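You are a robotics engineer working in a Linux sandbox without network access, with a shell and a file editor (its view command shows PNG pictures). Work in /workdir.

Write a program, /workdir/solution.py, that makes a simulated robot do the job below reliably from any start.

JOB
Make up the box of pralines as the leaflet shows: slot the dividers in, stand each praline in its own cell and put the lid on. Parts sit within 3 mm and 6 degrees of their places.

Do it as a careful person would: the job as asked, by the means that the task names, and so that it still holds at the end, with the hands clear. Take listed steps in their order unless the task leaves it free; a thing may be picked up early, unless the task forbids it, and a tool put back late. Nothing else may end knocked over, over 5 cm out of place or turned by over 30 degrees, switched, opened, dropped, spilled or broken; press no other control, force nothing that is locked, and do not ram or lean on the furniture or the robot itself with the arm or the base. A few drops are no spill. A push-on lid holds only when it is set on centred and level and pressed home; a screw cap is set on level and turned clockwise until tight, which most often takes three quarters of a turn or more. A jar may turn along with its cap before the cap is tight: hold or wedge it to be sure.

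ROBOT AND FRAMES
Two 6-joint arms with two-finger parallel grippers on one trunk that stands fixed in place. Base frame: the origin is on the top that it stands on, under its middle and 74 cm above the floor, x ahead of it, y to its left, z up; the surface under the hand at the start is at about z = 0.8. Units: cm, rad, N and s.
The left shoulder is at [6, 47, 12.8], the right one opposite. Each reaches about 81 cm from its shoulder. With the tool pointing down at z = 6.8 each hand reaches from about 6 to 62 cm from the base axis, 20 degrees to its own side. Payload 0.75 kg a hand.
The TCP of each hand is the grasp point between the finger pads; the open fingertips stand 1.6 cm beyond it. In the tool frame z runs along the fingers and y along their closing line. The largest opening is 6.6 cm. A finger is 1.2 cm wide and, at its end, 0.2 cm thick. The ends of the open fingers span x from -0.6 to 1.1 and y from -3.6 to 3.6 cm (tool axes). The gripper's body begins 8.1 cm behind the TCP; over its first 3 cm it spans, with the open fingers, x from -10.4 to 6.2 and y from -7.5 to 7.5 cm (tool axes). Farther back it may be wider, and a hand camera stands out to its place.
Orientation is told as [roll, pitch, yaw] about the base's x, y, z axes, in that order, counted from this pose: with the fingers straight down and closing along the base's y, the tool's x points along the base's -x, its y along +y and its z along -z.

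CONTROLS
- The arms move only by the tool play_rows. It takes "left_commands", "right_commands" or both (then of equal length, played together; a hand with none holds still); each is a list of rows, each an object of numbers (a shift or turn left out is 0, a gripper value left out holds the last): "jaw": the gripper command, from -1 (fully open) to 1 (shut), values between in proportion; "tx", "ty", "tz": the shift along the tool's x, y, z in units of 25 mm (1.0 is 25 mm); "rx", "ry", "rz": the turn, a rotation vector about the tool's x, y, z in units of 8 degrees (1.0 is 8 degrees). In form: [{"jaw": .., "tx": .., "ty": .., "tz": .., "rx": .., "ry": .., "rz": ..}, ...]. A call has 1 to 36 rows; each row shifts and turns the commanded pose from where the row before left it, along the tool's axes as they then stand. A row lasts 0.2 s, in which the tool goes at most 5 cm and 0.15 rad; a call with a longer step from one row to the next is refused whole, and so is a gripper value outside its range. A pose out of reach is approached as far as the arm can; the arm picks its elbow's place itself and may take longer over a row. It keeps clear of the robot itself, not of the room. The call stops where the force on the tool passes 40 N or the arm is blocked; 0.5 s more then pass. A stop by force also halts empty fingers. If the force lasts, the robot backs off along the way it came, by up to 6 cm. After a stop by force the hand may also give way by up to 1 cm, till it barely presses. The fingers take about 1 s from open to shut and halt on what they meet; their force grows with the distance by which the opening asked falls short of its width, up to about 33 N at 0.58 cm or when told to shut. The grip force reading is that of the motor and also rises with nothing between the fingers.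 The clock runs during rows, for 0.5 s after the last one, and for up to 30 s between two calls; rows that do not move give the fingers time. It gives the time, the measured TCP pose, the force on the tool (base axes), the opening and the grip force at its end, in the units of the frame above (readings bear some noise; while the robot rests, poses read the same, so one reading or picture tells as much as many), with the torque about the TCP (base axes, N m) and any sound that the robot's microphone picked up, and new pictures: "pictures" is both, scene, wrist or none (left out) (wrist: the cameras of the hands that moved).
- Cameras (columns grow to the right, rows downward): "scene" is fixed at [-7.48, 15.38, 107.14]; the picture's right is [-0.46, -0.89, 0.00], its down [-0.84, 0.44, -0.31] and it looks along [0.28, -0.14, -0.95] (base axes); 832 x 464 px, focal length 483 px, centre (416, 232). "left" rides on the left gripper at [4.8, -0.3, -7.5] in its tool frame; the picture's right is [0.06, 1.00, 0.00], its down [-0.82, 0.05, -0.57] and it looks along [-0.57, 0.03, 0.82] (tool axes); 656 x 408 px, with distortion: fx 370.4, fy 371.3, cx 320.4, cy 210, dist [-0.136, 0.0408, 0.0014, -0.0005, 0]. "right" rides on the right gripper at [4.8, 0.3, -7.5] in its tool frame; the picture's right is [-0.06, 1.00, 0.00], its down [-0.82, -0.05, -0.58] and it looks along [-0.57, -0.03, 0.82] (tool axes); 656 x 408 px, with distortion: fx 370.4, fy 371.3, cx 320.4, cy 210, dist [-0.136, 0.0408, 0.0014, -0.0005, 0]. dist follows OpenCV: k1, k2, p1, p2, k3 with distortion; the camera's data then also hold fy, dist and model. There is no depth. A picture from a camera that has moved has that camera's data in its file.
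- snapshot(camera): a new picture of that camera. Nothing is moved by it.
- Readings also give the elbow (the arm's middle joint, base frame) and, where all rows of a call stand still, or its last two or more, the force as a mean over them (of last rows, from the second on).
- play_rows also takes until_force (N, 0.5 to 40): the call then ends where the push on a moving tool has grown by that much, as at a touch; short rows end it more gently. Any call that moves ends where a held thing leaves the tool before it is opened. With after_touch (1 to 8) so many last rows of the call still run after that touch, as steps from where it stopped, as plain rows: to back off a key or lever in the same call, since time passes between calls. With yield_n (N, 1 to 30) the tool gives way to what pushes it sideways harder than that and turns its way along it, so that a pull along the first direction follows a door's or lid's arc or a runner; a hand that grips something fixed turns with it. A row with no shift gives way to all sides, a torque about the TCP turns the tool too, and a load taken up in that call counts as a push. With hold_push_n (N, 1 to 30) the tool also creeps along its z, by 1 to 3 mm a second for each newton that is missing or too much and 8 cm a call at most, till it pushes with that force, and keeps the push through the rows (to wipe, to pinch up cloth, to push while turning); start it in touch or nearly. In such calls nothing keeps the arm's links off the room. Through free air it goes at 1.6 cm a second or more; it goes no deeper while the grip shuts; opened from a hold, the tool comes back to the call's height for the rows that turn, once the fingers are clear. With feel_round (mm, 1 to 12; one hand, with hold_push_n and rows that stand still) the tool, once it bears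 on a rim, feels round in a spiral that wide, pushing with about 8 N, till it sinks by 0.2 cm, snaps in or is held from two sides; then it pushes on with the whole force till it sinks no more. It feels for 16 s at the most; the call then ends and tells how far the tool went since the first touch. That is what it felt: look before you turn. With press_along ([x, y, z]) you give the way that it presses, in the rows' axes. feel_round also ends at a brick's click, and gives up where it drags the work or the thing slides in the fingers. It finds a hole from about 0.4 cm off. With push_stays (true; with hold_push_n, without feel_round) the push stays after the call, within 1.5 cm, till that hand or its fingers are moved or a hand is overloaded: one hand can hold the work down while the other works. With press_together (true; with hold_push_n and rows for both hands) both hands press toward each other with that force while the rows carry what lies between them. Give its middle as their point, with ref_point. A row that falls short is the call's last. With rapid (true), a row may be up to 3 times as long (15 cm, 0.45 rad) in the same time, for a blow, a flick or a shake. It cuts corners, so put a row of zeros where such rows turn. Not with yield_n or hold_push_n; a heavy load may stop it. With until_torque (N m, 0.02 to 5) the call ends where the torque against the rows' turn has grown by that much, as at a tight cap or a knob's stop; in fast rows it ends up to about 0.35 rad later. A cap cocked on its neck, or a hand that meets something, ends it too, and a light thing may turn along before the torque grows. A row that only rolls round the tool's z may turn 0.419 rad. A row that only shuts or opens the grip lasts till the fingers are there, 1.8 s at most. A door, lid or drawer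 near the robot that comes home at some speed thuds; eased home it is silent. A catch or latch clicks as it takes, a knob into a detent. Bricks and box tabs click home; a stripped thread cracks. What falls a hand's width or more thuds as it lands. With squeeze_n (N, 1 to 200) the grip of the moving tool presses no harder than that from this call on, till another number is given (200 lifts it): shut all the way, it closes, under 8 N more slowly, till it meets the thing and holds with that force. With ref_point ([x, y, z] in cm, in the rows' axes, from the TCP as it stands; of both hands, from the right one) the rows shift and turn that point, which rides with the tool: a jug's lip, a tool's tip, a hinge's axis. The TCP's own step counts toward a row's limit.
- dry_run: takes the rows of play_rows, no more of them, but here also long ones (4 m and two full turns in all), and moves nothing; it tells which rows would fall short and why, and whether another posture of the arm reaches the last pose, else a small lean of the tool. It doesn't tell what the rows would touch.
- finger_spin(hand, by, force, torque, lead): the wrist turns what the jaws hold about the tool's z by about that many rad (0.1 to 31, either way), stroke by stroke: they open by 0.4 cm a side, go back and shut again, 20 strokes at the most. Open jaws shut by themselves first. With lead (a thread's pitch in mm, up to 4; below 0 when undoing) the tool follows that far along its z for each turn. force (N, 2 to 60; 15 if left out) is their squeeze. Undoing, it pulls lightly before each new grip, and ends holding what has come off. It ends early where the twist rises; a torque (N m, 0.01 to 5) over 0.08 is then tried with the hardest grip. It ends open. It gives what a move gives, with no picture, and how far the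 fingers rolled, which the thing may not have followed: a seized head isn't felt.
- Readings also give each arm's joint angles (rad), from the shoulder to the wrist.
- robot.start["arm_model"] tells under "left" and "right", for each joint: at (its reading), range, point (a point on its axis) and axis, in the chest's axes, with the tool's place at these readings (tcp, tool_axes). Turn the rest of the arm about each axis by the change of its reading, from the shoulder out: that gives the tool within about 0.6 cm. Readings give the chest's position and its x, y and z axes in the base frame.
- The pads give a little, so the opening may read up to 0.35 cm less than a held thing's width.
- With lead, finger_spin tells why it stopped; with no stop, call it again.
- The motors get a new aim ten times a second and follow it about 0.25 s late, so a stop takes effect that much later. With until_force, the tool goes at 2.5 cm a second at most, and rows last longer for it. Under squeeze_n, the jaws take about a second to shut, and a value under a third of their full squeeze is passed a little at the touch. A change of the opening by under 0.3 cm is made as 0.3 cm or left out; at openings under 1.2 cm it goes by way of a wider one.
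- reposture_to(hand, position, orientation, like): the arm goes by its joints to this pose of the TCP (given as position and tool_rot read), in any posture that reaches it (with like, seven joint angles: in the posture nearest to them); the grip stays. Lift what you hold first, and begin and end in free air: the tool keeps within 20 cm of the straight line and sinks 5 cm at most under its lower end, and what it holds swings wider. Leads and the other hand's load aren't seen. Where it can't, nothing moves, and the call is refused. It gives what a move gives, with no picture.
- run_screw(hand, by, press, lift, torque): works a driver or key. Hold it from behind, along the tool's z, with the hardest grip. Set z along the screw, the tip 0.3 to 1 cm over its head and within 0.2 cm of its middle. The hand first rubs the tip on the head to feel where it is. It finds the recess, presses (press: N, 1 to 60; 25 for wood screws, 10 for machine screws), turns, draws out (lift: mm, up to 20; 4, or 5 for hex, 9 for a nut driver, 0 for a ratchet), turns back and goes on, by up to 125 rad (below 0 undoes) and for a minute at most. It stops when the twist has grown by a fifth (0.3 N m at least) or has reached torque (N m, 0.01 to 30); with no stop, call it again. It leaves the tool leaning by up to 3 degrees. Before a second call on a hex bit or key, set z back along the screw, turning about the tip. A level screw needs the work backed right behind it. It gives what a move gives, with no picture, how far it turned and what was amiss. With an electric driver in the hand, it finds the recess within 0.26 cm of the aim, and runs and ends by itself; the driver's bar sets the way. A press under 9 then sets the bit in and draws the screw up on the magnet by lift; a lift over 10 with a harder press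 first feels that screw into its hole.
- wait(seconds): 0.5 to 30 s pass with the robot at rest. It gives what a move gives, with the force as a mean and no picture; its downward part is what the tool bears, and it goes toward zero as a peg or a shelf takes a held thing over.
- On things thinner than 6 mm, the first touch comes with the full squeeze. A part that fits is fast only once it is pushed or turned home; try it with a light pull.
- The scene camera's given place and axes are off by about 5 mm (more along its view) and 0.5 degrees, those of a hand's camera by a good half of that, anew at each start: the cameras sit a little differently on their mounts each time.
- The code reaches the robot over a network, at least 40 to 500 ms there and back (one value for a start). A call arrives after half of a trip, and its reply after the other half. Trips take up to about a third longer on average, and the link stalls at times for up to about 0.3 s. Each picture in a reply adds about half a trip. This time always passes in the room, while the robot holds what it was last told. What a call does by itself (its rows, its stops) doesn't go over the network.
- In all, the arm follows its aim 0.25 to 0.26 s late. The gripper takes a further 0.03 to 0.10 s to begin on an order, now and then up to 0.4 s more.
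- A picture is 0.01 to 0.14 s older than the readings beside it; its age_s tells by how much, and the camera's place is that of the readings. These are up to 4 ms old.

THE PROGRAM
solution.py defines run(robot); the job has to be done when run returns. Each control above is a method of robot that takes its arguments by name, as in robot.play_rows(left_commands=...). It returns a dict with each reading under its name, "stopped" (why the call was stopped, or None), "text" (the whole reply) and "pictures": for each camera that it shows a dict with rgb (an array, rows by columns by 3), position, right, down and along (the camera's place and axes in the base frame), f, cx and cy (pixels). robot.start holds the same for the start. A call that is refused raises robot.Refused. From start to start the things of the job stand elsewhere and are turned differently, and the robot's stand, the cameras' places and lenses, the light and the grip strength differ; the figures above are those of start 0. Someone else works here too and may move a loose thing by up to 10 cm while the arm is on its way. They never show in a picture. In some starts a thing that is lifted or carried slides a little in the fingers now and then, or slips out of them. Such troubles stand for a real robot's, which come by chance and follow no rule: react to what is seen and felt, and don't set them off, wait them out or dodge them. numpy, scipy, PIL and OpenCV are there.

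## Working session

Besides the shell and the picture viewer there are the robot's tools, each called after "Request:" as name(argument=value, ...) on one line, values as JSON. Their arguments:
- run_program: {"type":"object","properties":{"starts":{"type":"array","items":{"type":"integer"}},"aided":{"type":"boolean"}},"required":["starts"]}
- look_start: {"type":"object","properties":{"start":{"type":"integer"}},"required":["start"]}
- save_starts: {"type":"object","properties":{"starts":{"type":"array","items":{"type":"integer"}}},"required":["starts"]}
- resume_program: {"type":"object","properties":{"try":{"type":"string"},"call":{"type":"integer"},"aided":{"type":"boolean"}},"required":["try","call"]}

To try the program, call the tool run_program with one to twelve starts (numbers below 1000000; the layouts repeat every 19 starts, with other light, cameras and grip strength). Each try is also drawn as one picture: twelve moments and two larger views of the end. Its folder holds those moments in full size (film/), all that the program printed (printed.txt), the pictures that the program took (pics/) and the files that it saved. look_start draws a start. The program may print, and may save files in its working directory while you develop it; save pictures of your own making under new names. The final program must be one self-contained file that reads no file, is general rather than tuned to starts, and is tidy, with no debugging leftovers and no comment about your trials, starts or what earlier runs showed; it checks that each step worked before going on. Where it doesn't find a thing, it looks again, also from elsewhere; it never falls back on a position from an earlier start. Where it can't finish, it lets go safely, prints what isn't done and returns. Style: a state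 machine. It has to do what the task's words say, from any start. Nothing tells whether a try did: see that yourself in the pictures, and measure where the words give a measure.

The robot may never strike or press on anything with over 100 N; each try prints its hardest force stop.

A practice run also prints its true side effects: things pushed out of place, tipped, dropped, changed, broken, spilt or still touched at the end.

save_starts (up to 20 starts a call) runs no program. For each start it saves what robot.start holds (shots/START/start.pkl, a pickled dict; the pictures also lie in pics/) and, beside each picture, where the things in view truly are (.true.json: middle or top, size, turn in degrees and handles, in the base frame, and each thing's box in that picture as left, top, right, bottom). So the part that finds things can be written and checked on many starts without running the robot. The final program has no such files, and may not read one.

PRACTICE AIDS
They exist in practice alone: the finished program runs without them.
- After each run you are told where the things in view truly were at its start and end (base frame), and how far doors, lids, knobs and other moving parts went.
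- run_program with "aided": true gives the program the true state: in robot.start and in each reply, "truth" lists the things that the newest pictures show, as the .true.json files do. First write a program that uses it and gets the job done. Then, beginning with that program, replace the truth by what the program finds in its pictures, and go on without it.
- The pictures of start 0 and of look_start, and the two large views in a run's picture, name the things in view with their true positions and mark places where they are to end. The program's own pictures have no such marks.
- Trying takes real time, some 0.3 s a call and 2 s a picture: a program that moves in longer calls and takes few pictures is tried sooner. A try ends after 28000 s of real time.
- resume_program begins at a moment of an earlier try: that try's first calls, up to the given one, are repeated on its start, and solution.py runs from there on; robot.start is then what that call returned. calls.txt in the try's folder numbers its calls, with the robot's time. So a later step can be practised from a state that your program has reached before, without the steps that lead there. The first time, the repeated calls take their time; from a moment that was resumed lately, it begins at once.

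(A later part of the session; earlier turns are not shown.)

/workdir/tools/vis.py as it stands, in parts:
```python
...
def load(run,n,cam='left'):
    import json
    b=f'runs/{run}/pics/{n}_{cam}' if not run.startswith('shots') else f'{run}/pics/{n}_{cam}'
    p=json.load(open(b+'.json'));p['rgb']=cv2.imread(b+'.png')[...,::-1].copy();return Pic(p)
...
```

View /tmp/v.png

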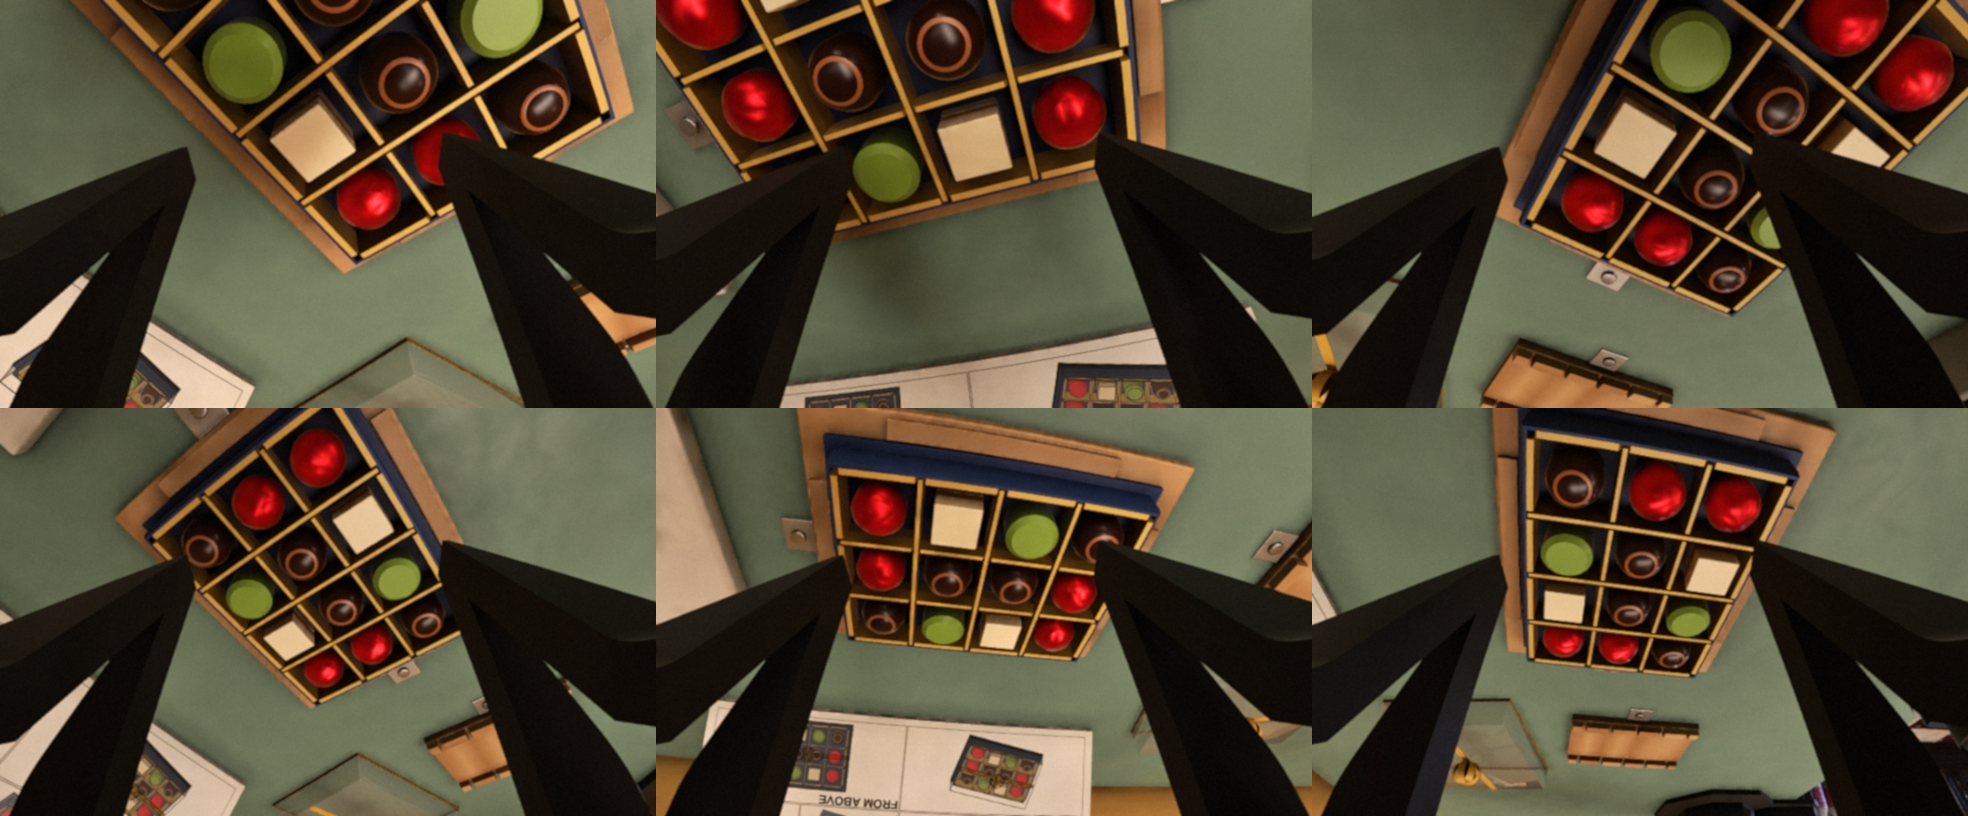

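```bash
cd /workdir && cat tools/dev.py; cat src/20_picture.py; sed -n 120,260p src/35_pralines.py
```

```text
import sys,glob,pickle,time,os
sys.path.insert(0,'/workdir/tools')
for _p in sorted(glob.glob('/workdir/src/[0-9]*.py')):
    exec(compile(open(_p).read(),_p,'exec'))
from mont import mont
np.set_printoptions(suppress=True,linewidth=220,precision=2)
class FakeRobot:
    def __init__(s,st): s.start=st
def survey(n):
    st,rk,log=pickle.load(open(f'/workdir/runs/005_start{n}/log.pkl','rb'));rb=FakeRobot(st)
    arms={c:Arm(rb,c) for c in('left','right')};pics=[]
    for l in log:
        a=arms.get(l['cam'])
        if a:a.read(l['read'])
        p=Picture(l['pic'],a);p.tag=l['tag'];p.truth=l['truth'];pics.append(p)
    return st,rk,arms,pics
def bgr(pic,g=.7): return np.ascontiguousarray((255*(np.clip(pic.rgb[...,::-1],0,255)/255.)**g).astype(np.uint8))
def dots(im,uv,col=(0,255,0),s=1,r=1):
    for u in uv: cv2.circle(im,tuple(np.round(((u+.5)*s-.5)*8).astype(int)),int(r*8),col,-1,cv2.LINE_AA,3)
    return im
def overlay(pic,shape,pose,s=1):
    im=cv2.resize(bgr(pic),None,fx=s,fy=s,interpolation=cv2.INTER_CUBIC)
    P,D=shape.visible_edges(pic,pose,.2)
    return dots(im,pic.project(apply(pose,P)),s=s,r=.8)[::-1,::-1].copy()
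def load(run):
    """pictures of a run, lazily"""
    d=glob.glob(f'/workdir/runs/{run}')[0];st,log=pickle.load(open(d+'/log.pkl','rb'));rb=FakeRobot(st)
    files=sorted(glob.glob(d+'/pics/*.png'),key=lambda f:int(os.path.basename(f).split('_')[0]));files=[f for f in files if not os.path.basename(f).startswith('000')]
    import copy
    arms={c:Arm(rb,c) for c in('left','right')}
    def get(i,final=False):
        l=log[i];rgb=cv2.imread(files[i])[...,::-1].copy();assert int(rgb.sum())==l['sum'],(files[i],len(files),len(log))
        a=None
        if l['cam']!='scene':
            a=copy.copy(arms[l['cam']]);m=[x for x in log if x['cam']==l['cam']][-1] if final else l
            a.joints=l['joints'];a.opening=l['opening'];a.joint_errors=m['errors'];a.mount=m['mount']
        p=Picture(dict(l['data'],rgb=rgb),a);p.tag=l['tag'];p.truth=l['truth'];p.extra=l['extra'];p.index=i
        if 'anchor' in l: p.box,p.correction=l['anchor']
        return p
    return st,log,get
def show(run,idx,cols=3,scale=.8,out='/workdir/v/a.png',box=None,g=.8):
    st,log,get=load(run);ims=[]
    for i in idx:
        p=get(i);im=bgr(p,g);im=im[::-1,::-1] if p.arm else im
        if box: im=im[box[1]:box[3],box[0]:box[2]]
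        ims.append(np.ascontiguousarray(im))
    mont(ims,out,cols=cols,scale=scale,labels=[f"{i} {log[i]['tag']}" for i in idx])
# ---------------------------------------------------------------- pictures

FINGER_OUTLINE = np.array([(-0.38, 0, 1.55), (-0.38, 0.03, 1.2), (-2.9, 0.74, -5.8), (-2.9, 6.5, -5.8),
                           (1.75, 6.5, -3.6), (1.75, 2.4, -3.5), (0.85, 0.35, 1.3), (0.8, 0, 1.6)])
FINGER_EDGES = np.array([[(-0.380, 0.030, 1.2), (-1.899, 0.456, -3.0)],
                         [(1.485, 1.813, -2.16), (0.807, 0.343, 1.2)],
                         [(0.28, -0.006, 1.558), (-0.28, -0.004, 1.533)]])

MAP_STEP = 0.25
MAP = np.stack(np.meshgrid(np.arange(-10, 70, MAP_STEP), np.arange(-66, 66, MAP_STEP), 0, indexing="ij"), -1)[:, :, 0]


def sample(channel, pixels):
    where = [pixels[..., 1].ravel(), pixels[..., 0].ravel()]
    return map_coordinates(channel, where, order=1, mode="nearest").reshape(pixels.shape[:-1])


class Picture:
    """A picture with its lens and, for a hand camera, the state of its arm."""

    def __init__(self, data, arm=None):
        self.rgb = cv2.GaussianBlur(data["rgb"].astype(np.float32), (0, 0), 0.7)
        self.tones = np.sqrt(self.rgb + 5)
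        self.size = np.array(self.rgb.shape[1::-1])
        self.focal = np.array([data["f"], data.get("fy", data["f"])])
        self.centre = np.array([data["cx"], data["cy"]]) - 0.5
        self.distortion = np.array(data.get("dist", np.zeros(5)), float)
        self.given_pose = shift(*data["position"])
        self.given_pose[:3, :3] = Rotation.from_matrix(np.c_[data["right"], data["down"], data["along"]]).as_matrix()
        self.arm, self.box, self.correction = arm, None, np.eye(4)
        self.data = data  #D
        self.joints = arm.joints.copy() if arm else None
        self.opening = arm.opening if arm else None
        self.clear = self.clear_view()

    @property
    def pose(self):
        """Where the camera stood, by the newest calibration."""
        if self.arm is None:
            return self.given_pose
        return self.correction @ self.arm.chain.pose(self.joints + self.arm.joint_errors) @ self.arm.mount

    def anchor(self, seen, box):
        """Correct the camera's pose so that the box, seen at one pose, comes to be at the other."""
        self.box, self.correction = box, box @ invert(seen)

    def project(self, points):
        """Pixels of points given in the camera's frame."""
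        x, y = np.moveaxis(np.clip(points[..., :2] / np.maximum(points[..., 2:], 0.1), -1.4, 1.4), -1, 0)
        k1, k2, p1, p2, k3 = self.distortion
        r = x * x + y * y
        gain = 1 + r * (k1 + r * (k2 + r * k3))
        bent = [x * gain + 2 * p1 * x * y + p2 * (r + 2 * x * x), y * gain + p1 * (r + 2 * y * y) + 2 * p2 * x * y]
        return np.stack(bent, -1) * self.focal + self.centre

    def rays(self, pixels):
        """Rays through pixels, in the camera's frame."""
        pixels = np.asarray(pixels, float)
        rays = np.concatenate([(pixels - self.centre) / self.focal, np.ones(pixels.shape[:-1] + (1,))], -1)
        for _ in range(6):
            rays[..., :2] += (pixels - self.project(rays)) / self.focal
        return rays

    def pixels(self, places):
        return self.project(apply(invert(self.pose), places))

    def places(self, pixels, height):
        """Where the rays through pixels meet a level plane."""
        pose = self.pose
        rays = self.rays(pixels) @ pose[:3, :3].T
        return pose[:3, 3] + rays * ((height - pose[2, 3]) / np.minimum(rays[..., 2:], -0.05))

    def from_above(self, height):
        """The picture drawn on the map of the table at a height, and where it shows that."""
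        pixels = self.pixels(MAP + height * UP).astype(np.float32)
        rgb, clear = (cv2.remap(layer, pixels, None, cv2.INTER_LINEAR) for layer in (self.rgb, self.clear))
        return rgb, clear > 0.5

    def edge_normals(self, points, directions):
        pixels = self.project(points)
        along = unit(self.project(points + 0.01 * directions) - pixels)
        return pixels, np.c_[-along[:, 1], along[:, 0]]

    def clear_view(self):
        """A mask that is 1 wherever neither the fingers nor the picture's border are near."""
        mask = np.zeros(self.rgb.shape[:2], np.uint8)
        mask[2:-2, 2:-2] = 1
        if self.arm:
            outline = np.linspace(FINGER_OUTLINE, np.roll(FINGER_OUTLINE, -1, 0), 10, axis=1).reshape(-1, 3)
            for side in (1, -1):
                finger = (outline + [0, self.opening / 2, 0]) * [1, side, 1]
                cv2.fillPoly(mask, [self.project(apply(invert(self.arm.mount), finger)).round().astype(np.int32)], 0)
        return cv2.erode(mask, np.ones((7, 7), np.uint8)).astype(np.float32)


def seek_edges(channel, pixels, normals, reach):
    """Find the nearest strong rise of a channel along each normal; give its pixel and a weight."""
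    steps = np.arange(-reach - 1, reach + 1.01, 0.5)
    profile = sample(channel, pixels[:, None] + steps[None, :, None] * normals[:, None])
    rise, steps = profile[:, 2:] - profile[:, :-2], steps[1:-1]
    peaks = np.zeros(rise.shape, bool)
    peaks[:, 1:-1] = (rise[:, 1:-1] >= rise[:, 2:]) & (rise[:, 1:-1] > rise[:, :-2])
    merit = peaks * np.sqrt(np.maximum(rise, 0)) * np.exp(-0.5 * (steps / reach) ** 2)
    best, rows = np.clip(merit.argmax(1), 1, len(steps) - 2), np.arange(len(pixels))
    before, peak, after = (rise[rows, best + k] for k in (-1, 0, 1))
    offset = steps[best] + 0.5 * np.clip(0.5 * (before - after) / np.minimum(before - 2 * peak + after, -1e-6), -1, 1)
    weights = np.where((merit.max(1) > 0) & (peak > 3), np.minimum(peak / 12, 1), 0)
    return pixels + offset[:, None] * normals, weights


@dataclass
class Fit:
    """A thing's pose in the camera's frame, and how well its edges agree with the picture."""
    pose: np.ndarray
    information: np.ndarray
    agreeing: int
    share: float


def match_edges(picture, channel, edges, pose, slides, turns):
    """The pose, among slides and turns in the thing's own frame, at which its edges best match the picture."""
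    points, directions = edges
    if len(points) < 6:
        return pose
    soft = cv2.GaussianBlur(channel, (0, 0), 1.2)
    slopes = np.dstack([cv2.Sobel(soft, cv2.CV_32F, 1, 0), cv2.Sobel(soft, cv2.CV_32F, 0, 1)])
    slopes *= (picture.clear / (np.linalg.norm(slopes, axis=2) + 25))[..., None]
    slides, trials = slides @ pose[:3, :3].T, []
    for trial in (pose @ turned for turned in turns):
        seen = apply(trial, points)
        normals = picture.edge_normals(seen, directions @ trial[:3, :3].T)[1]
        pixels = picture.project((seen + slides[:, None]).astype(np.float32))
        pixels = np.clip(pixels.round().astype(int), 0, picture.size - 1)
        match = (slopes[pixels[..., 1], pixels[..., 0]] * normals).sum((1, 2))
        trials.append((match.max(), shift(*slides[match.argmax()]) @ trial))
    return max(trials, key=lambda trial: trial[0])[1]


def fit_edges(picture, channel, edges_at, pose, leeway, reaches):
    """Move a pose, within its leeway along and about its own axes, until the edges lie on the picture's.

    edges_at(pose) gives points on the edges and directions that have the brighter side on their right.
    """
    start, prior = pose, np.diag(np.asarray(leeway, float) ** -2)
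    for count, reach in enumerate(np.repeat(reaches, 2)):
        if count % 4 == 0:
            points, directions = edges_at(pose)
            if len(points) < 6:
                return Fit(start, prior, 0, 0.0)
        pixels, normals = picture.edge_normals(apply(pose, points), directions @ pose[:3, :3].T)
        found, strength = seek_edges(channel, pixels, normals, reach)
        for _ in range(3):
            seen = apply(pose, points)
            pixels = picture.project(seen)
            slope = 1e4 * ((picture.project(seen + 1e-4 * pose[:3, :3].T[:, None]) - pixels) * normals).sum(2).T
            jacobian = np.c_[slope, np.cross(points, slope)]
            misses = ((found - pixels) * normals).sum(1)
            weights = strength / (1 + (misses / (0.2 * reach)) ** 2)
            information = jacobian.T @ (jacobian * weights[:, None]) + prior
            pull = jacobian.T @ (weights * misses) - prior @ to_vector(invert(start) @ pose)
            pose = pose @ to_pose(np.linalg.solve(information, pull))
    agree = (strength > 0) & (np.abs(misses) < 1)
    return Fit(pose, information, int(agree.sum()), float(agree.mean()))


def fit_mount(pictures, mount):
    """Find where the camera truly sits on the hand from the outlines of the fingers."""
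    points = np.concatenate([np.linspace(*edge, count) for edge, count in zip(FINGER_EDGES, (24, 18, 6))])
    directions = np.repeat(FINGER_EDGES[:, 1] - FINGER_EDGES[:, 0], (24, 18, 6), 0)
    directions = np.r_[directions, directions * [-1, 1, -1]]
    outlines = [np.concatenate([(points + [0, p.opening / 2, 0]) * [1, side, 1] for side in (1, -1)]) for p in pictures]
    greys = [p.rgb.mean(2) for p in pictures]
    shifts = np.array(list(product(np.arange(-0.9, 0.91, 0.1), repeat=3)))
    contrast = np.zeros(len(shifts))
    for picture, outline, grey in zip(pictures, outlines, greys):
        soft = np.log(cv2.GaussianBlur(grey, (0, 0), 2) + 10)
        normals = picture.edge_normals(apply(invert(mount), outline), directions @ mount[:3, :3])[1]
        pixels = picture.project(apply(invert(mount), outline - shifts[:, None]))
        contrast += (sample(soft, pixels + 3 * normals) - sample(soft, pixels - 3 * normals)).mean(1)
    change = np.r_[shifts[contrast.argmax()], 0, 0, 0]
    for reach in (10, 6, 4, 3, 2):
        view, targets = invert(nudge(mount, change)), []
        for picture, outline, grey in zip(pictures, outlines, greys):
            pixels, normals = picture.edge_normals(apply(view, outline), directions @ view[:3, :3].T)
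            found, weights = seek_edges(grey, pixels, normals, reach)
            targets.append((found, normals * (weights * ((pixels > 3) & (pixels < picture.size - 4)).all(1))[:, None]))

        def misses(change):
            view = invert(nudge(mount, change))
            rows = [((found - picture.project(apply(view, outline))) * normals).sum(1)
                    for picture, outline, (found, normals) in zip(pictures, outlines, targets)]
            return np.concatenate(rows + [change / np.repeat([0.6, 0.005], 3)])

        change = least_squares(misses, change, loss="cauchy", f_scale=0.2 * reach, x_scale="jac",
                               jac=lambda c: numeric_jacobian(misses, c), max_nfev=8).x
    return nudge(mount, change)


def numeric_jacobian(function, values, step=1e-4):
    base = function(values)
    return np.stack([(function(values + step * e) - base) / step for e in np.eye(len(values))], 1)
        return self.place + np.array(self.ray) * (height - self.place[2]) / min(self.ray[2], -0.2)

    def colour_share(self, pictures):
        """How much of its middle has the colour of its kind."""
        middle = self.place + lattice((0.6, 0.3), (0.6, 0.3), (0, 1))[None]
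        colours = [cv2.remap(picture.rgb, picture.pixels(middle).astype(np.float32), None, cv2.INTER_LINEAR)
                   for picture in pictures]
        return self.kind.has_colour(np.log(np.array(colours) + 4)).mean()


def spot_blobs(picture, kinds, height):
    """The things that show as blobs of about 3 cm in their kind's colour, as if they were at a height."""
    rgb, seen = picture.from_above(height)
    logs = np.log(rgb + 4)
    middles = cv2.GaussianBlur(logs, (0, 0), 0.45 / MAP_STEP)
    seen = cv2.erode(seen.astype(np.uint8), np.ones((3, 3), np.uint8)) > 0
    ring = [np.round(2.4 / MAP_STEP * np.array([np.cos(a), np.sin(a)])).astype(int) for a in np.arange(10) * np.pi / 5]
    blobs = []
    for kind in kinds:
        outer = np.where(seen, middles @ np.float32(kind.mix), 99)
        inner = np.where(seen, cv2.GaussianBlur(logs @ np.float32(kind.mix), (0, 0), 0.75 / MAP_STEP), np.float32(-99))
        peaks = inner == cv2.dilate(inner, np.ones((9, 9), np.uint8))
        for peak in np.argwhere(peaks & seen & kind.has_colour(middles)):
            around = np.sort(outer[tuple(np.clip(peak + ring, 0, np.array(seen.shape) - 1).T)])
            strength = (inner[tuple(peak)] - around[-4]) / kind.contrast
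            if strength > 1:
                place = MAP[tuple(peak)] + height * UP
                blobs.append(Thing(kind, shift(*place), strength, unit(place - picture.pose[:3, 3])))
    return blobs


def colour_steps(picture, pixels, normals, reach, body):
    """The offset of the nearest clear step in colour along each normal, and how clear it is (0 to 1)."""
    steps = np.arange(-reach - 2, reach + 2.1, dtype=np.float32)
    where = pixels.astype(np.float32)[:, None] + steps[:, None] * normals.astype(np.float32)[:, None]
    profile = np.concatenate([cv2.remap(picture.tones, part, None, cv2.INTER_LINEAR, borderMode=cv2.BORDER_REPLICATE)
                              for part in np.array_split(where, len(where) // 30000 + 1)])
    change = profile[:, 2:] - profile[:, :-2]
    if body.foil and reach < 6:
        change *= 0.07 * (profile[:, 2:] + profile[:, :-2])
        change[..., 0] *= np.interp(profile[:, 1:-1, 1] / profile[:, 1:-1, 0], (0.5, 0.65), (0.4, 4.5))
    rise = np.sqrt(np.einsum("nsc,nsc->ns", change, change))
    before, peak, after = rise[:, :-2], rise[:, 1:-1], rise[:, 2:]
    clarity = (peak >= after) * (peak > before) * np.maximum(peak - 0.35 * body.faint, 0) / (peak + 0.7 * body.faint)
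    best = np.arange(len(pixels)), (clarity * np.exp(-0.5 * (steps[2:-2] / reach) ** 2)).argmax(1)
    vertex = 0.5 * (before[best] - after[best]) / np.minimum(before[best] - 2 * peak[best] + after[best], -1e-6)
    return steps[2:-2][best[1]] + np.clip(vertex, -0.5, 0.5), clarity[best]


def shows_over_walls(picture, places):
    """Whether places are not hidden by the walls of the cells."""
    if picture.box is None:
        return True
    points, eye = (apply(invert(picture.box), part) for part in (places, picture.pose[:3, 3]))
    to_rim = (eye - points) * (RIM - points[:, 2:]) / (eye[2] - points[:, 2:])
    in_cell = wrap(points[:, :2] - [0, PITCH / 2], PITCH) + to_rim[:, :2]
    return (points[:, 2] > RIM) | (np.abs(points[:, :2]) > (6, 8)).any(1) | (np.abs(in_cell) < PITCH / 2 - 0.2).all(1)


def by_trial(trials, parts):
    """Rows of values sorted into one line for each trial, filled up with zeros."""
    tables = []
    for trial, part in zip(trials, parts):
        column = np.arange(len(trial)) - np.searchsorted(trial, trial)
        tables.append(np.zeros((trial[-1] + 1, column.max() + 1) + part.shape[1:]))
        tables[-1][trial, column] = part
    return np.concatenate(tables, 1)


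def fit_body(pictures, body, poses, leeway, reaches=(8, 8, 6, 4, 3, 2)):
    """Fit many trial poses at once, each within a leeway along and about the base's axes; give poses and scores."""
    poses, count = np.array(poses), len(pictures)
    prior = np.diag(np.r_[leeway, np.full(3 * count, 0.07)] ** -2)
    moved = np.zeros((len(poses), len(prior)))
    for reach in reaches:
        trials, views = [], []
        for k, picture in enumerate(pictures):
            camera, own = picture.pose, slice(6 + 3 * k, 9 + 3 * k)
            trial, piece = body.visible(poses, camera[:3, 3])
            turns = poses[trial, :3, :3]
            arms, steps = (np.einsum("nij,nj->ni", turns, part[piece]) for part in (body.points, body.steps))
            rays = arms + poses[trial, :3, 3] + moved[trial, own] - camera[:3, 3]
            seen = rays @ camera[:3, :3]
            pixels, normals = picture.edge_normals(seen, steps @ camera[:3, :3])
            across = np.cross(unit(rays), steps)
            jacobian = np.zeros((len(trial), len(prior)))
            jacobian[:, :3] = jacobian[:, own] = unit(across) * picture.focal[0] / seen[:, 2:]
            jacobian[:, 3:6] = np.cross(arms, jacobian[:, :3])
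            length = np.linalg.norm(across, axis=1) * sample(picture.clear, pixels)
            length *= shows_over_walls(picture, arms + poses[trial, :3, 3])
            trials.append(trial)
            views.append((jacobian, length, *colour_steps(picture, pixels, normals, reach, body)))
        jacobian, length, misses, clarity = (by_trial(trials, parts) for parts in zip(*views))
        left = misses
        for _ in range(2):
            weights = 4 * length * clarity / (1 + (left / (0.35 * reach)) ** 2)
            weighted = (jacobian * weights[..., None]).swapaxes(1, 2)
            pull = weighted @ misses[..., None] - (moved @ prior)[..., None]
            change = np.linalg.solve(weighted @ jacobian + prior, pull)
            left = misses - (jacobian @ change)[..., 0]
        moved += change[..., 0]
        poses[:, :3, :3] = Rotation.from_rotvec(change[:, 3:6, 0]).as_matrix() @ poses[:, :3, :3]
        poses[:, :3, 3] += change[:, :3, 0]
    return poses, (length * (clarity * np.exp(-0.5 * (left / 0.9) ** 2) - 0.3)).sum(1) / count


def tilt_of(pose):
    return np.arccos(np.clip(pose[..., 2, 2], -1, 1))


def attitudes(kind, rough=False):
    """Turns that cover the ways in which a kind may lie."""
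    if kind is LID:
        tilts = (0,) if rough else (0, 0.15, -0.15)
        turns = [(k * np.pi / 36, tilt) for tilt in tilts for k in range(0, 36, 1 + rough)]
    elif kind in ROUND:
        turns = [(2.4 * k, np.arccos(1 - k / 60)) for k in range(0, 121, 12 if rough else 1)]
    else:
        turns = [(k * np.pi / 22, tilt) for tilt, yaws in ((0, 11), (np.pi / 2, 22)) for k in range(yaws)][::1 + rough]
    return np.array([turn(z=yaw) @ turn(y=tilt) for yaw, tilt in turns])


def stood_up(pose):
    return shift(*pose[:3, 3]) @ turn(z=bearing(pose[:3, 1]) - np.pi / 2)


def fit_from_afar(picture, blob, places):
    """The upright pose near one of some places that best fits the outline of a blob, and its score."""
    turns = attitudes(blob.kind)[{LID: slice(None), LAYERED: slice(0, 11, 3)}.get(blob.kind, slice(0, 1))]
    starts = np.concatenate([shift(*place) @ turns for place in places])
    reach = round(170 / np.linalg.norm(blob.place - picture.pose[:3, 3]))
    reaches = [max(2, int(reach * share)) for share in (1, 1, 0.7, 0.45, 0.3)]
    poses, scores = fit_body([picture], blob.kind.body, starts, (0.5, 0.5, 0.1, 0.1, 0.1, 0.1), reaches)
    return stood_up(poses[scores.argmax()]), scores.max()


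def search_body(pictures, kind, places):
    """The thing of a kind that lies near one of some places; in doubt it stands upright."""
    body, turns, rough, leeway = kind.body, attitudes(kind), attitudes(kind, True), (1, 1, 0.25, 0.06, 0.06, 0.1)
    starts = []
    for place in places:
```

```bash
cd /workdir; sed -n 260,300p src/35_pralines.py; ls shots | tr '\n' ' '; python - <<'E'
import json,glob
for s in range(19):
    seen={}
    for f in glob.glob(f'shots/{s}/pics/*.true.json'):
        d=json.load(open(f))
        L=d if isinstance(d,list) else d.get('things',d)
        for t in L:
            if 'praline' in t['name'] and 'middle' in t: seen[tuple(t['middle'])]=(t['name'][:3],t['middle'],t.get('size'))
    print(s,[v for k,v in seen.items() if round(k[2],1) not in (1.2,1.3,2.6,2.7) or v[0] in('lay',)])
E
```

```text
    for place in places:
        trials = [shift(*(place + offset)) @ rough for offset in lattice((0.45, 0.45), (0.45, 0.45), (0, 1))]
        poses, scores = fit_body(pictures, body, np.concatenate(trials), leeway)
        starts += [poses[np.argsort(-scores)[:10]], shift(*poses[scores.argmax(), :3, 3]) @ turns]
    poses, scores = fit_body(pictures, body, np.concatenate(starts), leeway)
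    best = poses[np.argsort(-scores)[:5]]
    upright, free = (refine_body(pictures, kind, group, (1, 1, 0.2, lean, lean, 0.1))
                     for group, lean in (([stood_up(pose) for pose in best], 0.002), (best, 0.06)))
    STATE["rival"] = upright.merit, free.merit, np.degrees(tilt_of(free.pose))  #D
    tilted = tilt_of(free.pose) > (0.07 if kind is LID else UPRIGHT)
    return free if tilted and free.merit > 1.08 * upright.merit + 0.3 else upright


def refine_body(pictures, kind, poses, leeway, span=0.15):
    """The best fit from a few poses, each tried with shifts of up to span along the axes in which it is free."""
    shifts = [shift(*offset) for offset in lattice(*((span * (free > 0.2), 0.15) for free in leeway[:3]))]
    starts = [step @ pose for pose in poses for step in shifts]
    poses, scores = fit_body(pictures, kind.body, starts, leeway, (6, 5, 4, 3, 2))
    return Thing(kind, poses[scores.argmax()], scores.max())
0 1 10 11 12 13 14 15 16 17 18 2 3 4 5 6 7 8 9 0 []
1 []
2 []
3 []
4 []
5 []
6 []
7 []
8 []
9 []
10 []
11 []
12 []
13 []
14 []
15 []
16 []
17 []
18 []
```

```bash
cd /workdir && find shots/5 shots/1 -type f; ls start0/pics; python - <<'E'
import pickle,glob
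for f in sorted(glob.glob('runs/005_start*/log.pkl'))[:3]:
    print(f)
E
ls runs | cut -c1-3 | uniq -c | tr '\n' ' '
```

```text
shots/5/start.pkl
shots/5/pics/000_scene.png
shots/5/pics/000_left.json
shots/5/pics/000_left.png
shots/5/pics/000_scene.json
shots/5/pics/000_scene.true.json
shots/5/pics/000_right.true.json
shots/5/pics/000_right.png
shots/5/pics/000_left.true.json
shots/5/pics/000_right.json
shots/1/start.pkl
shots/1/pics/000_scene.png
shots/1/pics/000_left.json
shots/1/pics/000_left.png
shots/1/pics/000_scene.json
shots/1/pics/000_scene.true.json
shots/1/pics/000_right.true.json
shots/1/pics/000_right.png
shots/1/pics/000_left.true.json
shots/1/pics/000_right.json
000_left.json
000_left.png
000_right.json
000_right.png
000_scene.json
000_scene.png
runs/005_start20/log.pkl
runs/005_start21/log.pkl
runs/005_start24/log.pkl
      1 002       1 003       1 004       8 005       1 006       1 007       1 008       1 009       1 010       1 011       1 012       2 013       2 014       4 015       7 016       3 017       4 018       8 019      10 020       4 021       6 022       4 023       3 024       4 025       9 026      11 027      12 028      12 029       1 030       1 031       1 032 
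```

Request:
save_starts(starts=[38005,38001,38018,38006])

```text
shots/38005: start.pkl, pics/000_scene.true.json, pics/000_right.true.json, pics/000_left.true.json
shots/38001: start.pkl, pics/000_scene.true.json, pics/000_right.true.json, pics/000_left.true.json
shots/38018: start.pkl, pics/000_scene.true.json, pics/000_right.true.json, pics/000_left.true.json
shots/38006: start.pkl, pics/000_scene.true.json, pics/000_right.true.json, pics/000_left.true.json
```

```bash
cd /workdir && head -c 700 shots/38005/pics/000_scene.true.json; echo; python - <<'E'
import json,glob
for s in list(range(19))+[38001,38005,38006,38018]:
    seen={}
    for f in glob.glob(f'shots/{s}/pics/*.true.json'):
        d=json.load(open(f))
        L=d if isinstance(d,list) else d.get('things',d)
        for t in L:
            if 'praline' in t['name']:
                k=[k for k in t if k.startswith('middle') or k in('position','place','at')][0]
                seen[tuple(t[k])]=t
    print(s,len(seen),[(v['name'][:3],k,{a:b for a,b in v.items() if 'tilt' in a}) for k,v in seen.items() if round(k[2],1) not in (1.2,1.3,2.6,2.7) or v['name'][:3] in('lay',) or any('tilt' in a for a in v)])
E
```

```text
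{"time_s": 0.0, "things": [{"name": "long divider", "centre": [20.9, 21.0, 1.7], "size": [16.4, 0.2, 1.8], "yaw": -90.0, "tilt": 0, "foot_top_z": [0.8, 2.6], "box": [407, 321, 435, 358]}, {"name": "long divider", "centre": [23.7, 21.0, 1.7], "size": [16.4, 0.2, 1.8], "yaw": -90.0, "tilt": 0, "foot_top_z": [0.8, 2.6], "box": [374, 315, 424, 374]}, {"name": "short divider", "centre": [26.5, 21.0, 1.7], "size": [12.4, 0.2, 1.8], "yaw": -90.0, "tilt": 0, "foot_top_z": [0.8, 2.6], "box": [369, 344, 379, 360]}, {"name": "short divider", "centre": [29.3, 21.0, 1.7], "size": [12.4, 0.2, 1.8], "yaw": -90.0, "tilt": 0, "foot_top_z": [0.8, 2.6], "box": [357, 326, 379, 354]}, {"name": "short divider", "Traceback (most recent call last):
  File "<stdin>", line 9, in <module>
IndexError: list index out of range
```

```bash
cd /workdir && python - <<'E'
import json,glob
for s in list(range(19))+[38001,38005,38006,38018]:
    seen={}
    for f in glob.glob(f'shots/{s}/pics/*.true.json'):
        for t in json.load(open(f))['things']:
            if 'praline' in t['name']: seen[tuple(t['centre'])]=t
    print(s,len(seen),[(v['name'][:3],k,v['tilt'],v['foot_top_z']) for k,v in seen.items() if v['tilt'] or v['name'][:3]=='lay'])
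print([ (v['name'],v['size'],v['foot_top_z'],k) for k,v in seen.items()])
E
```

```text
0 11 [('lay', (25.1, -23.9, 2.6), 0, [1.4, 3.7])]
1 11 [('pis', (6.8, -16.7, 1.2), 180, [0.0, 2.3]), ('lay', (1.8, -23.1, 1.2), 0, [0.0, 2.3])]
2 11 [('lay', (43.9, -2.4, 1.2), 0, [0.0, 2.3])]
3 11 [('che', (42.5, -7.6, 1.5), 25, [-0.4, 3.5]), ('lay', (18.9, 2.7, 1.2), 0, [0.0, 2.3])]
4 11 [('lay', (27.7, -9.1, 1.2), 0, [0.0, 2.3])]
5 11 [('lay', (32.7, -52.0, 1.2), 0, [0.0, 2.3])]
6 11 [('dar', (17.4, -15.1, 1.4), 90, [-0.4, 3.2]), ('pis', (33.3, -25.8, 1.4), 90, [-0.6, 3.3]), ('lay', (17.9, -31.1, 2.6), 0, [1.4, 3.7]), ('lay', (20.8, -21.3, 2.6), 0, [1.4, 3.7])]
7 11 [('dar', (42.6, -7.5, 1.7), 33, [-0.2, 3.6]), ('lay', (42.3, 8.5, 1.2), 0, [0.0, 2.3])]
8 11 [('lay', (29.6, -18.7, 2.6), 0, [1.4, 3.7])]
9 11 [('lay', (36.9, -20.8, 2.6), 0, [1.4, 3.7])]
10 11 [('lay', (19.1, -16.4, 1.2), 0, [0.0, 2.3])]
11 11 [('che', (47.0, -21.4, 1.4), 124, [-1.0, 3.7]), ('lay', (47.1, -11.3, 1.2), 0, [0.0, 2.3])]
12 11 [('lay', (41.3, 2.9, 1.2), 0, [0.0, 2.3])]
13 11 [('lay', (26.3, -12.6, 2.6), 0, [1.4, 3.7])]
14 11 [('lay', (27.4, -17.4, 2.6), 0, [1.4, 3.7])]
15 11 [('lay', (30.7, -26.2, 2.6), 0, [1.4, 3.7])]
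16 11 [('lay', (23.9, -35.1, 1.2), 0, [0.0, 2.3]), ('lay', (34.2, -34.9, 1.2), 0, [0.0, 2.3])]
17 11 [('lay', (34.5, -30.1, 2.6), 0, [1.4, 3.7])]
18 11 [('dar', (44.5, -15.1, 1.2), 140, [-0.8, 3.3]), ('che', (17.0, -4.4, 1.3), 180, [0.0, 2.5]), ('lay', (29.9, -24.7, 2.6), 0, [1.4, 3.7])]
38001 11 [('pis', (6.8, -16.7, 1.2), 180, [0.0, 2.3]), ('lay', (1.8, -23.1, 1.2), 0, [0.0, 2.3])]
38005 11 [('lay', (32.7, -52.0, 1.2), 0, [0.0, 2.3])]
38006 11 [('dar', (17.4, -15.1, 1.4), 90, [-0.4, 3.2]), ('pis', (33.3, -25.8, 1.4), 90, [-0.6, 3.3]), ('lay', (17.9, -31.1, 2.6), 0, [1.4, 3.7])]
38018 11 [('dar', (44.5, -15.1, 1.2), 140, [-0.8, 3.3]), ('che', (17.0, -4.4, 1.3), 180, [0.0, 2.5]), ('lay', (29.9, -24.7, 2.6), 0, [1.4, 3.7])]
[('dark praline', [2.9, 2.9, 2.3], [-0.8, 3.3], (44.5, -15.1, 1.2)), ('dark praline', [2.9, 2.9, 2.3], [0.0, 2.3], (19.3, -22.3, 1.2)), ('dark praline', [2.9, 2.9, 2.3], [0.0, 2.3], (47.5, -15.6, 1.2)), ('dark praline', [2.9, 2.9, 2.3], [0.0, 2.3], (42.8, -0.9, 1.2)), ('cherry praline', [2.8, 2.8, 2.5], [0.0, 2.5], (47.2, -25.0, 1.3)), ('cherry praline', [2.8, 2.8, 2.5], [0.0, 2.5], (44.3, -34.7, 1.3)), ('cherry praline', [2.8, 2.8, 2.5], [0.0, 2.5], (17.0, -4.4, 1.3)), ('cherry praline', [2.8, 2.8, 2.5], [0.0, 2.5], (19.7, 4.5, 1.3)), ('pistachio praline', [2.8, 2.8, 2.3], [0.0, 2.3], (17.5, 18.2, 1.2)), ('pistachio praline', [2.8, 2.8, 2.3], [0.0, 2.3], (15.1, -31.2, 1.2)), ('layered praline', [2.4, 2.4, 2.3], [1.4, 3.7], (29.9, -24.7, 2.6))]
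```

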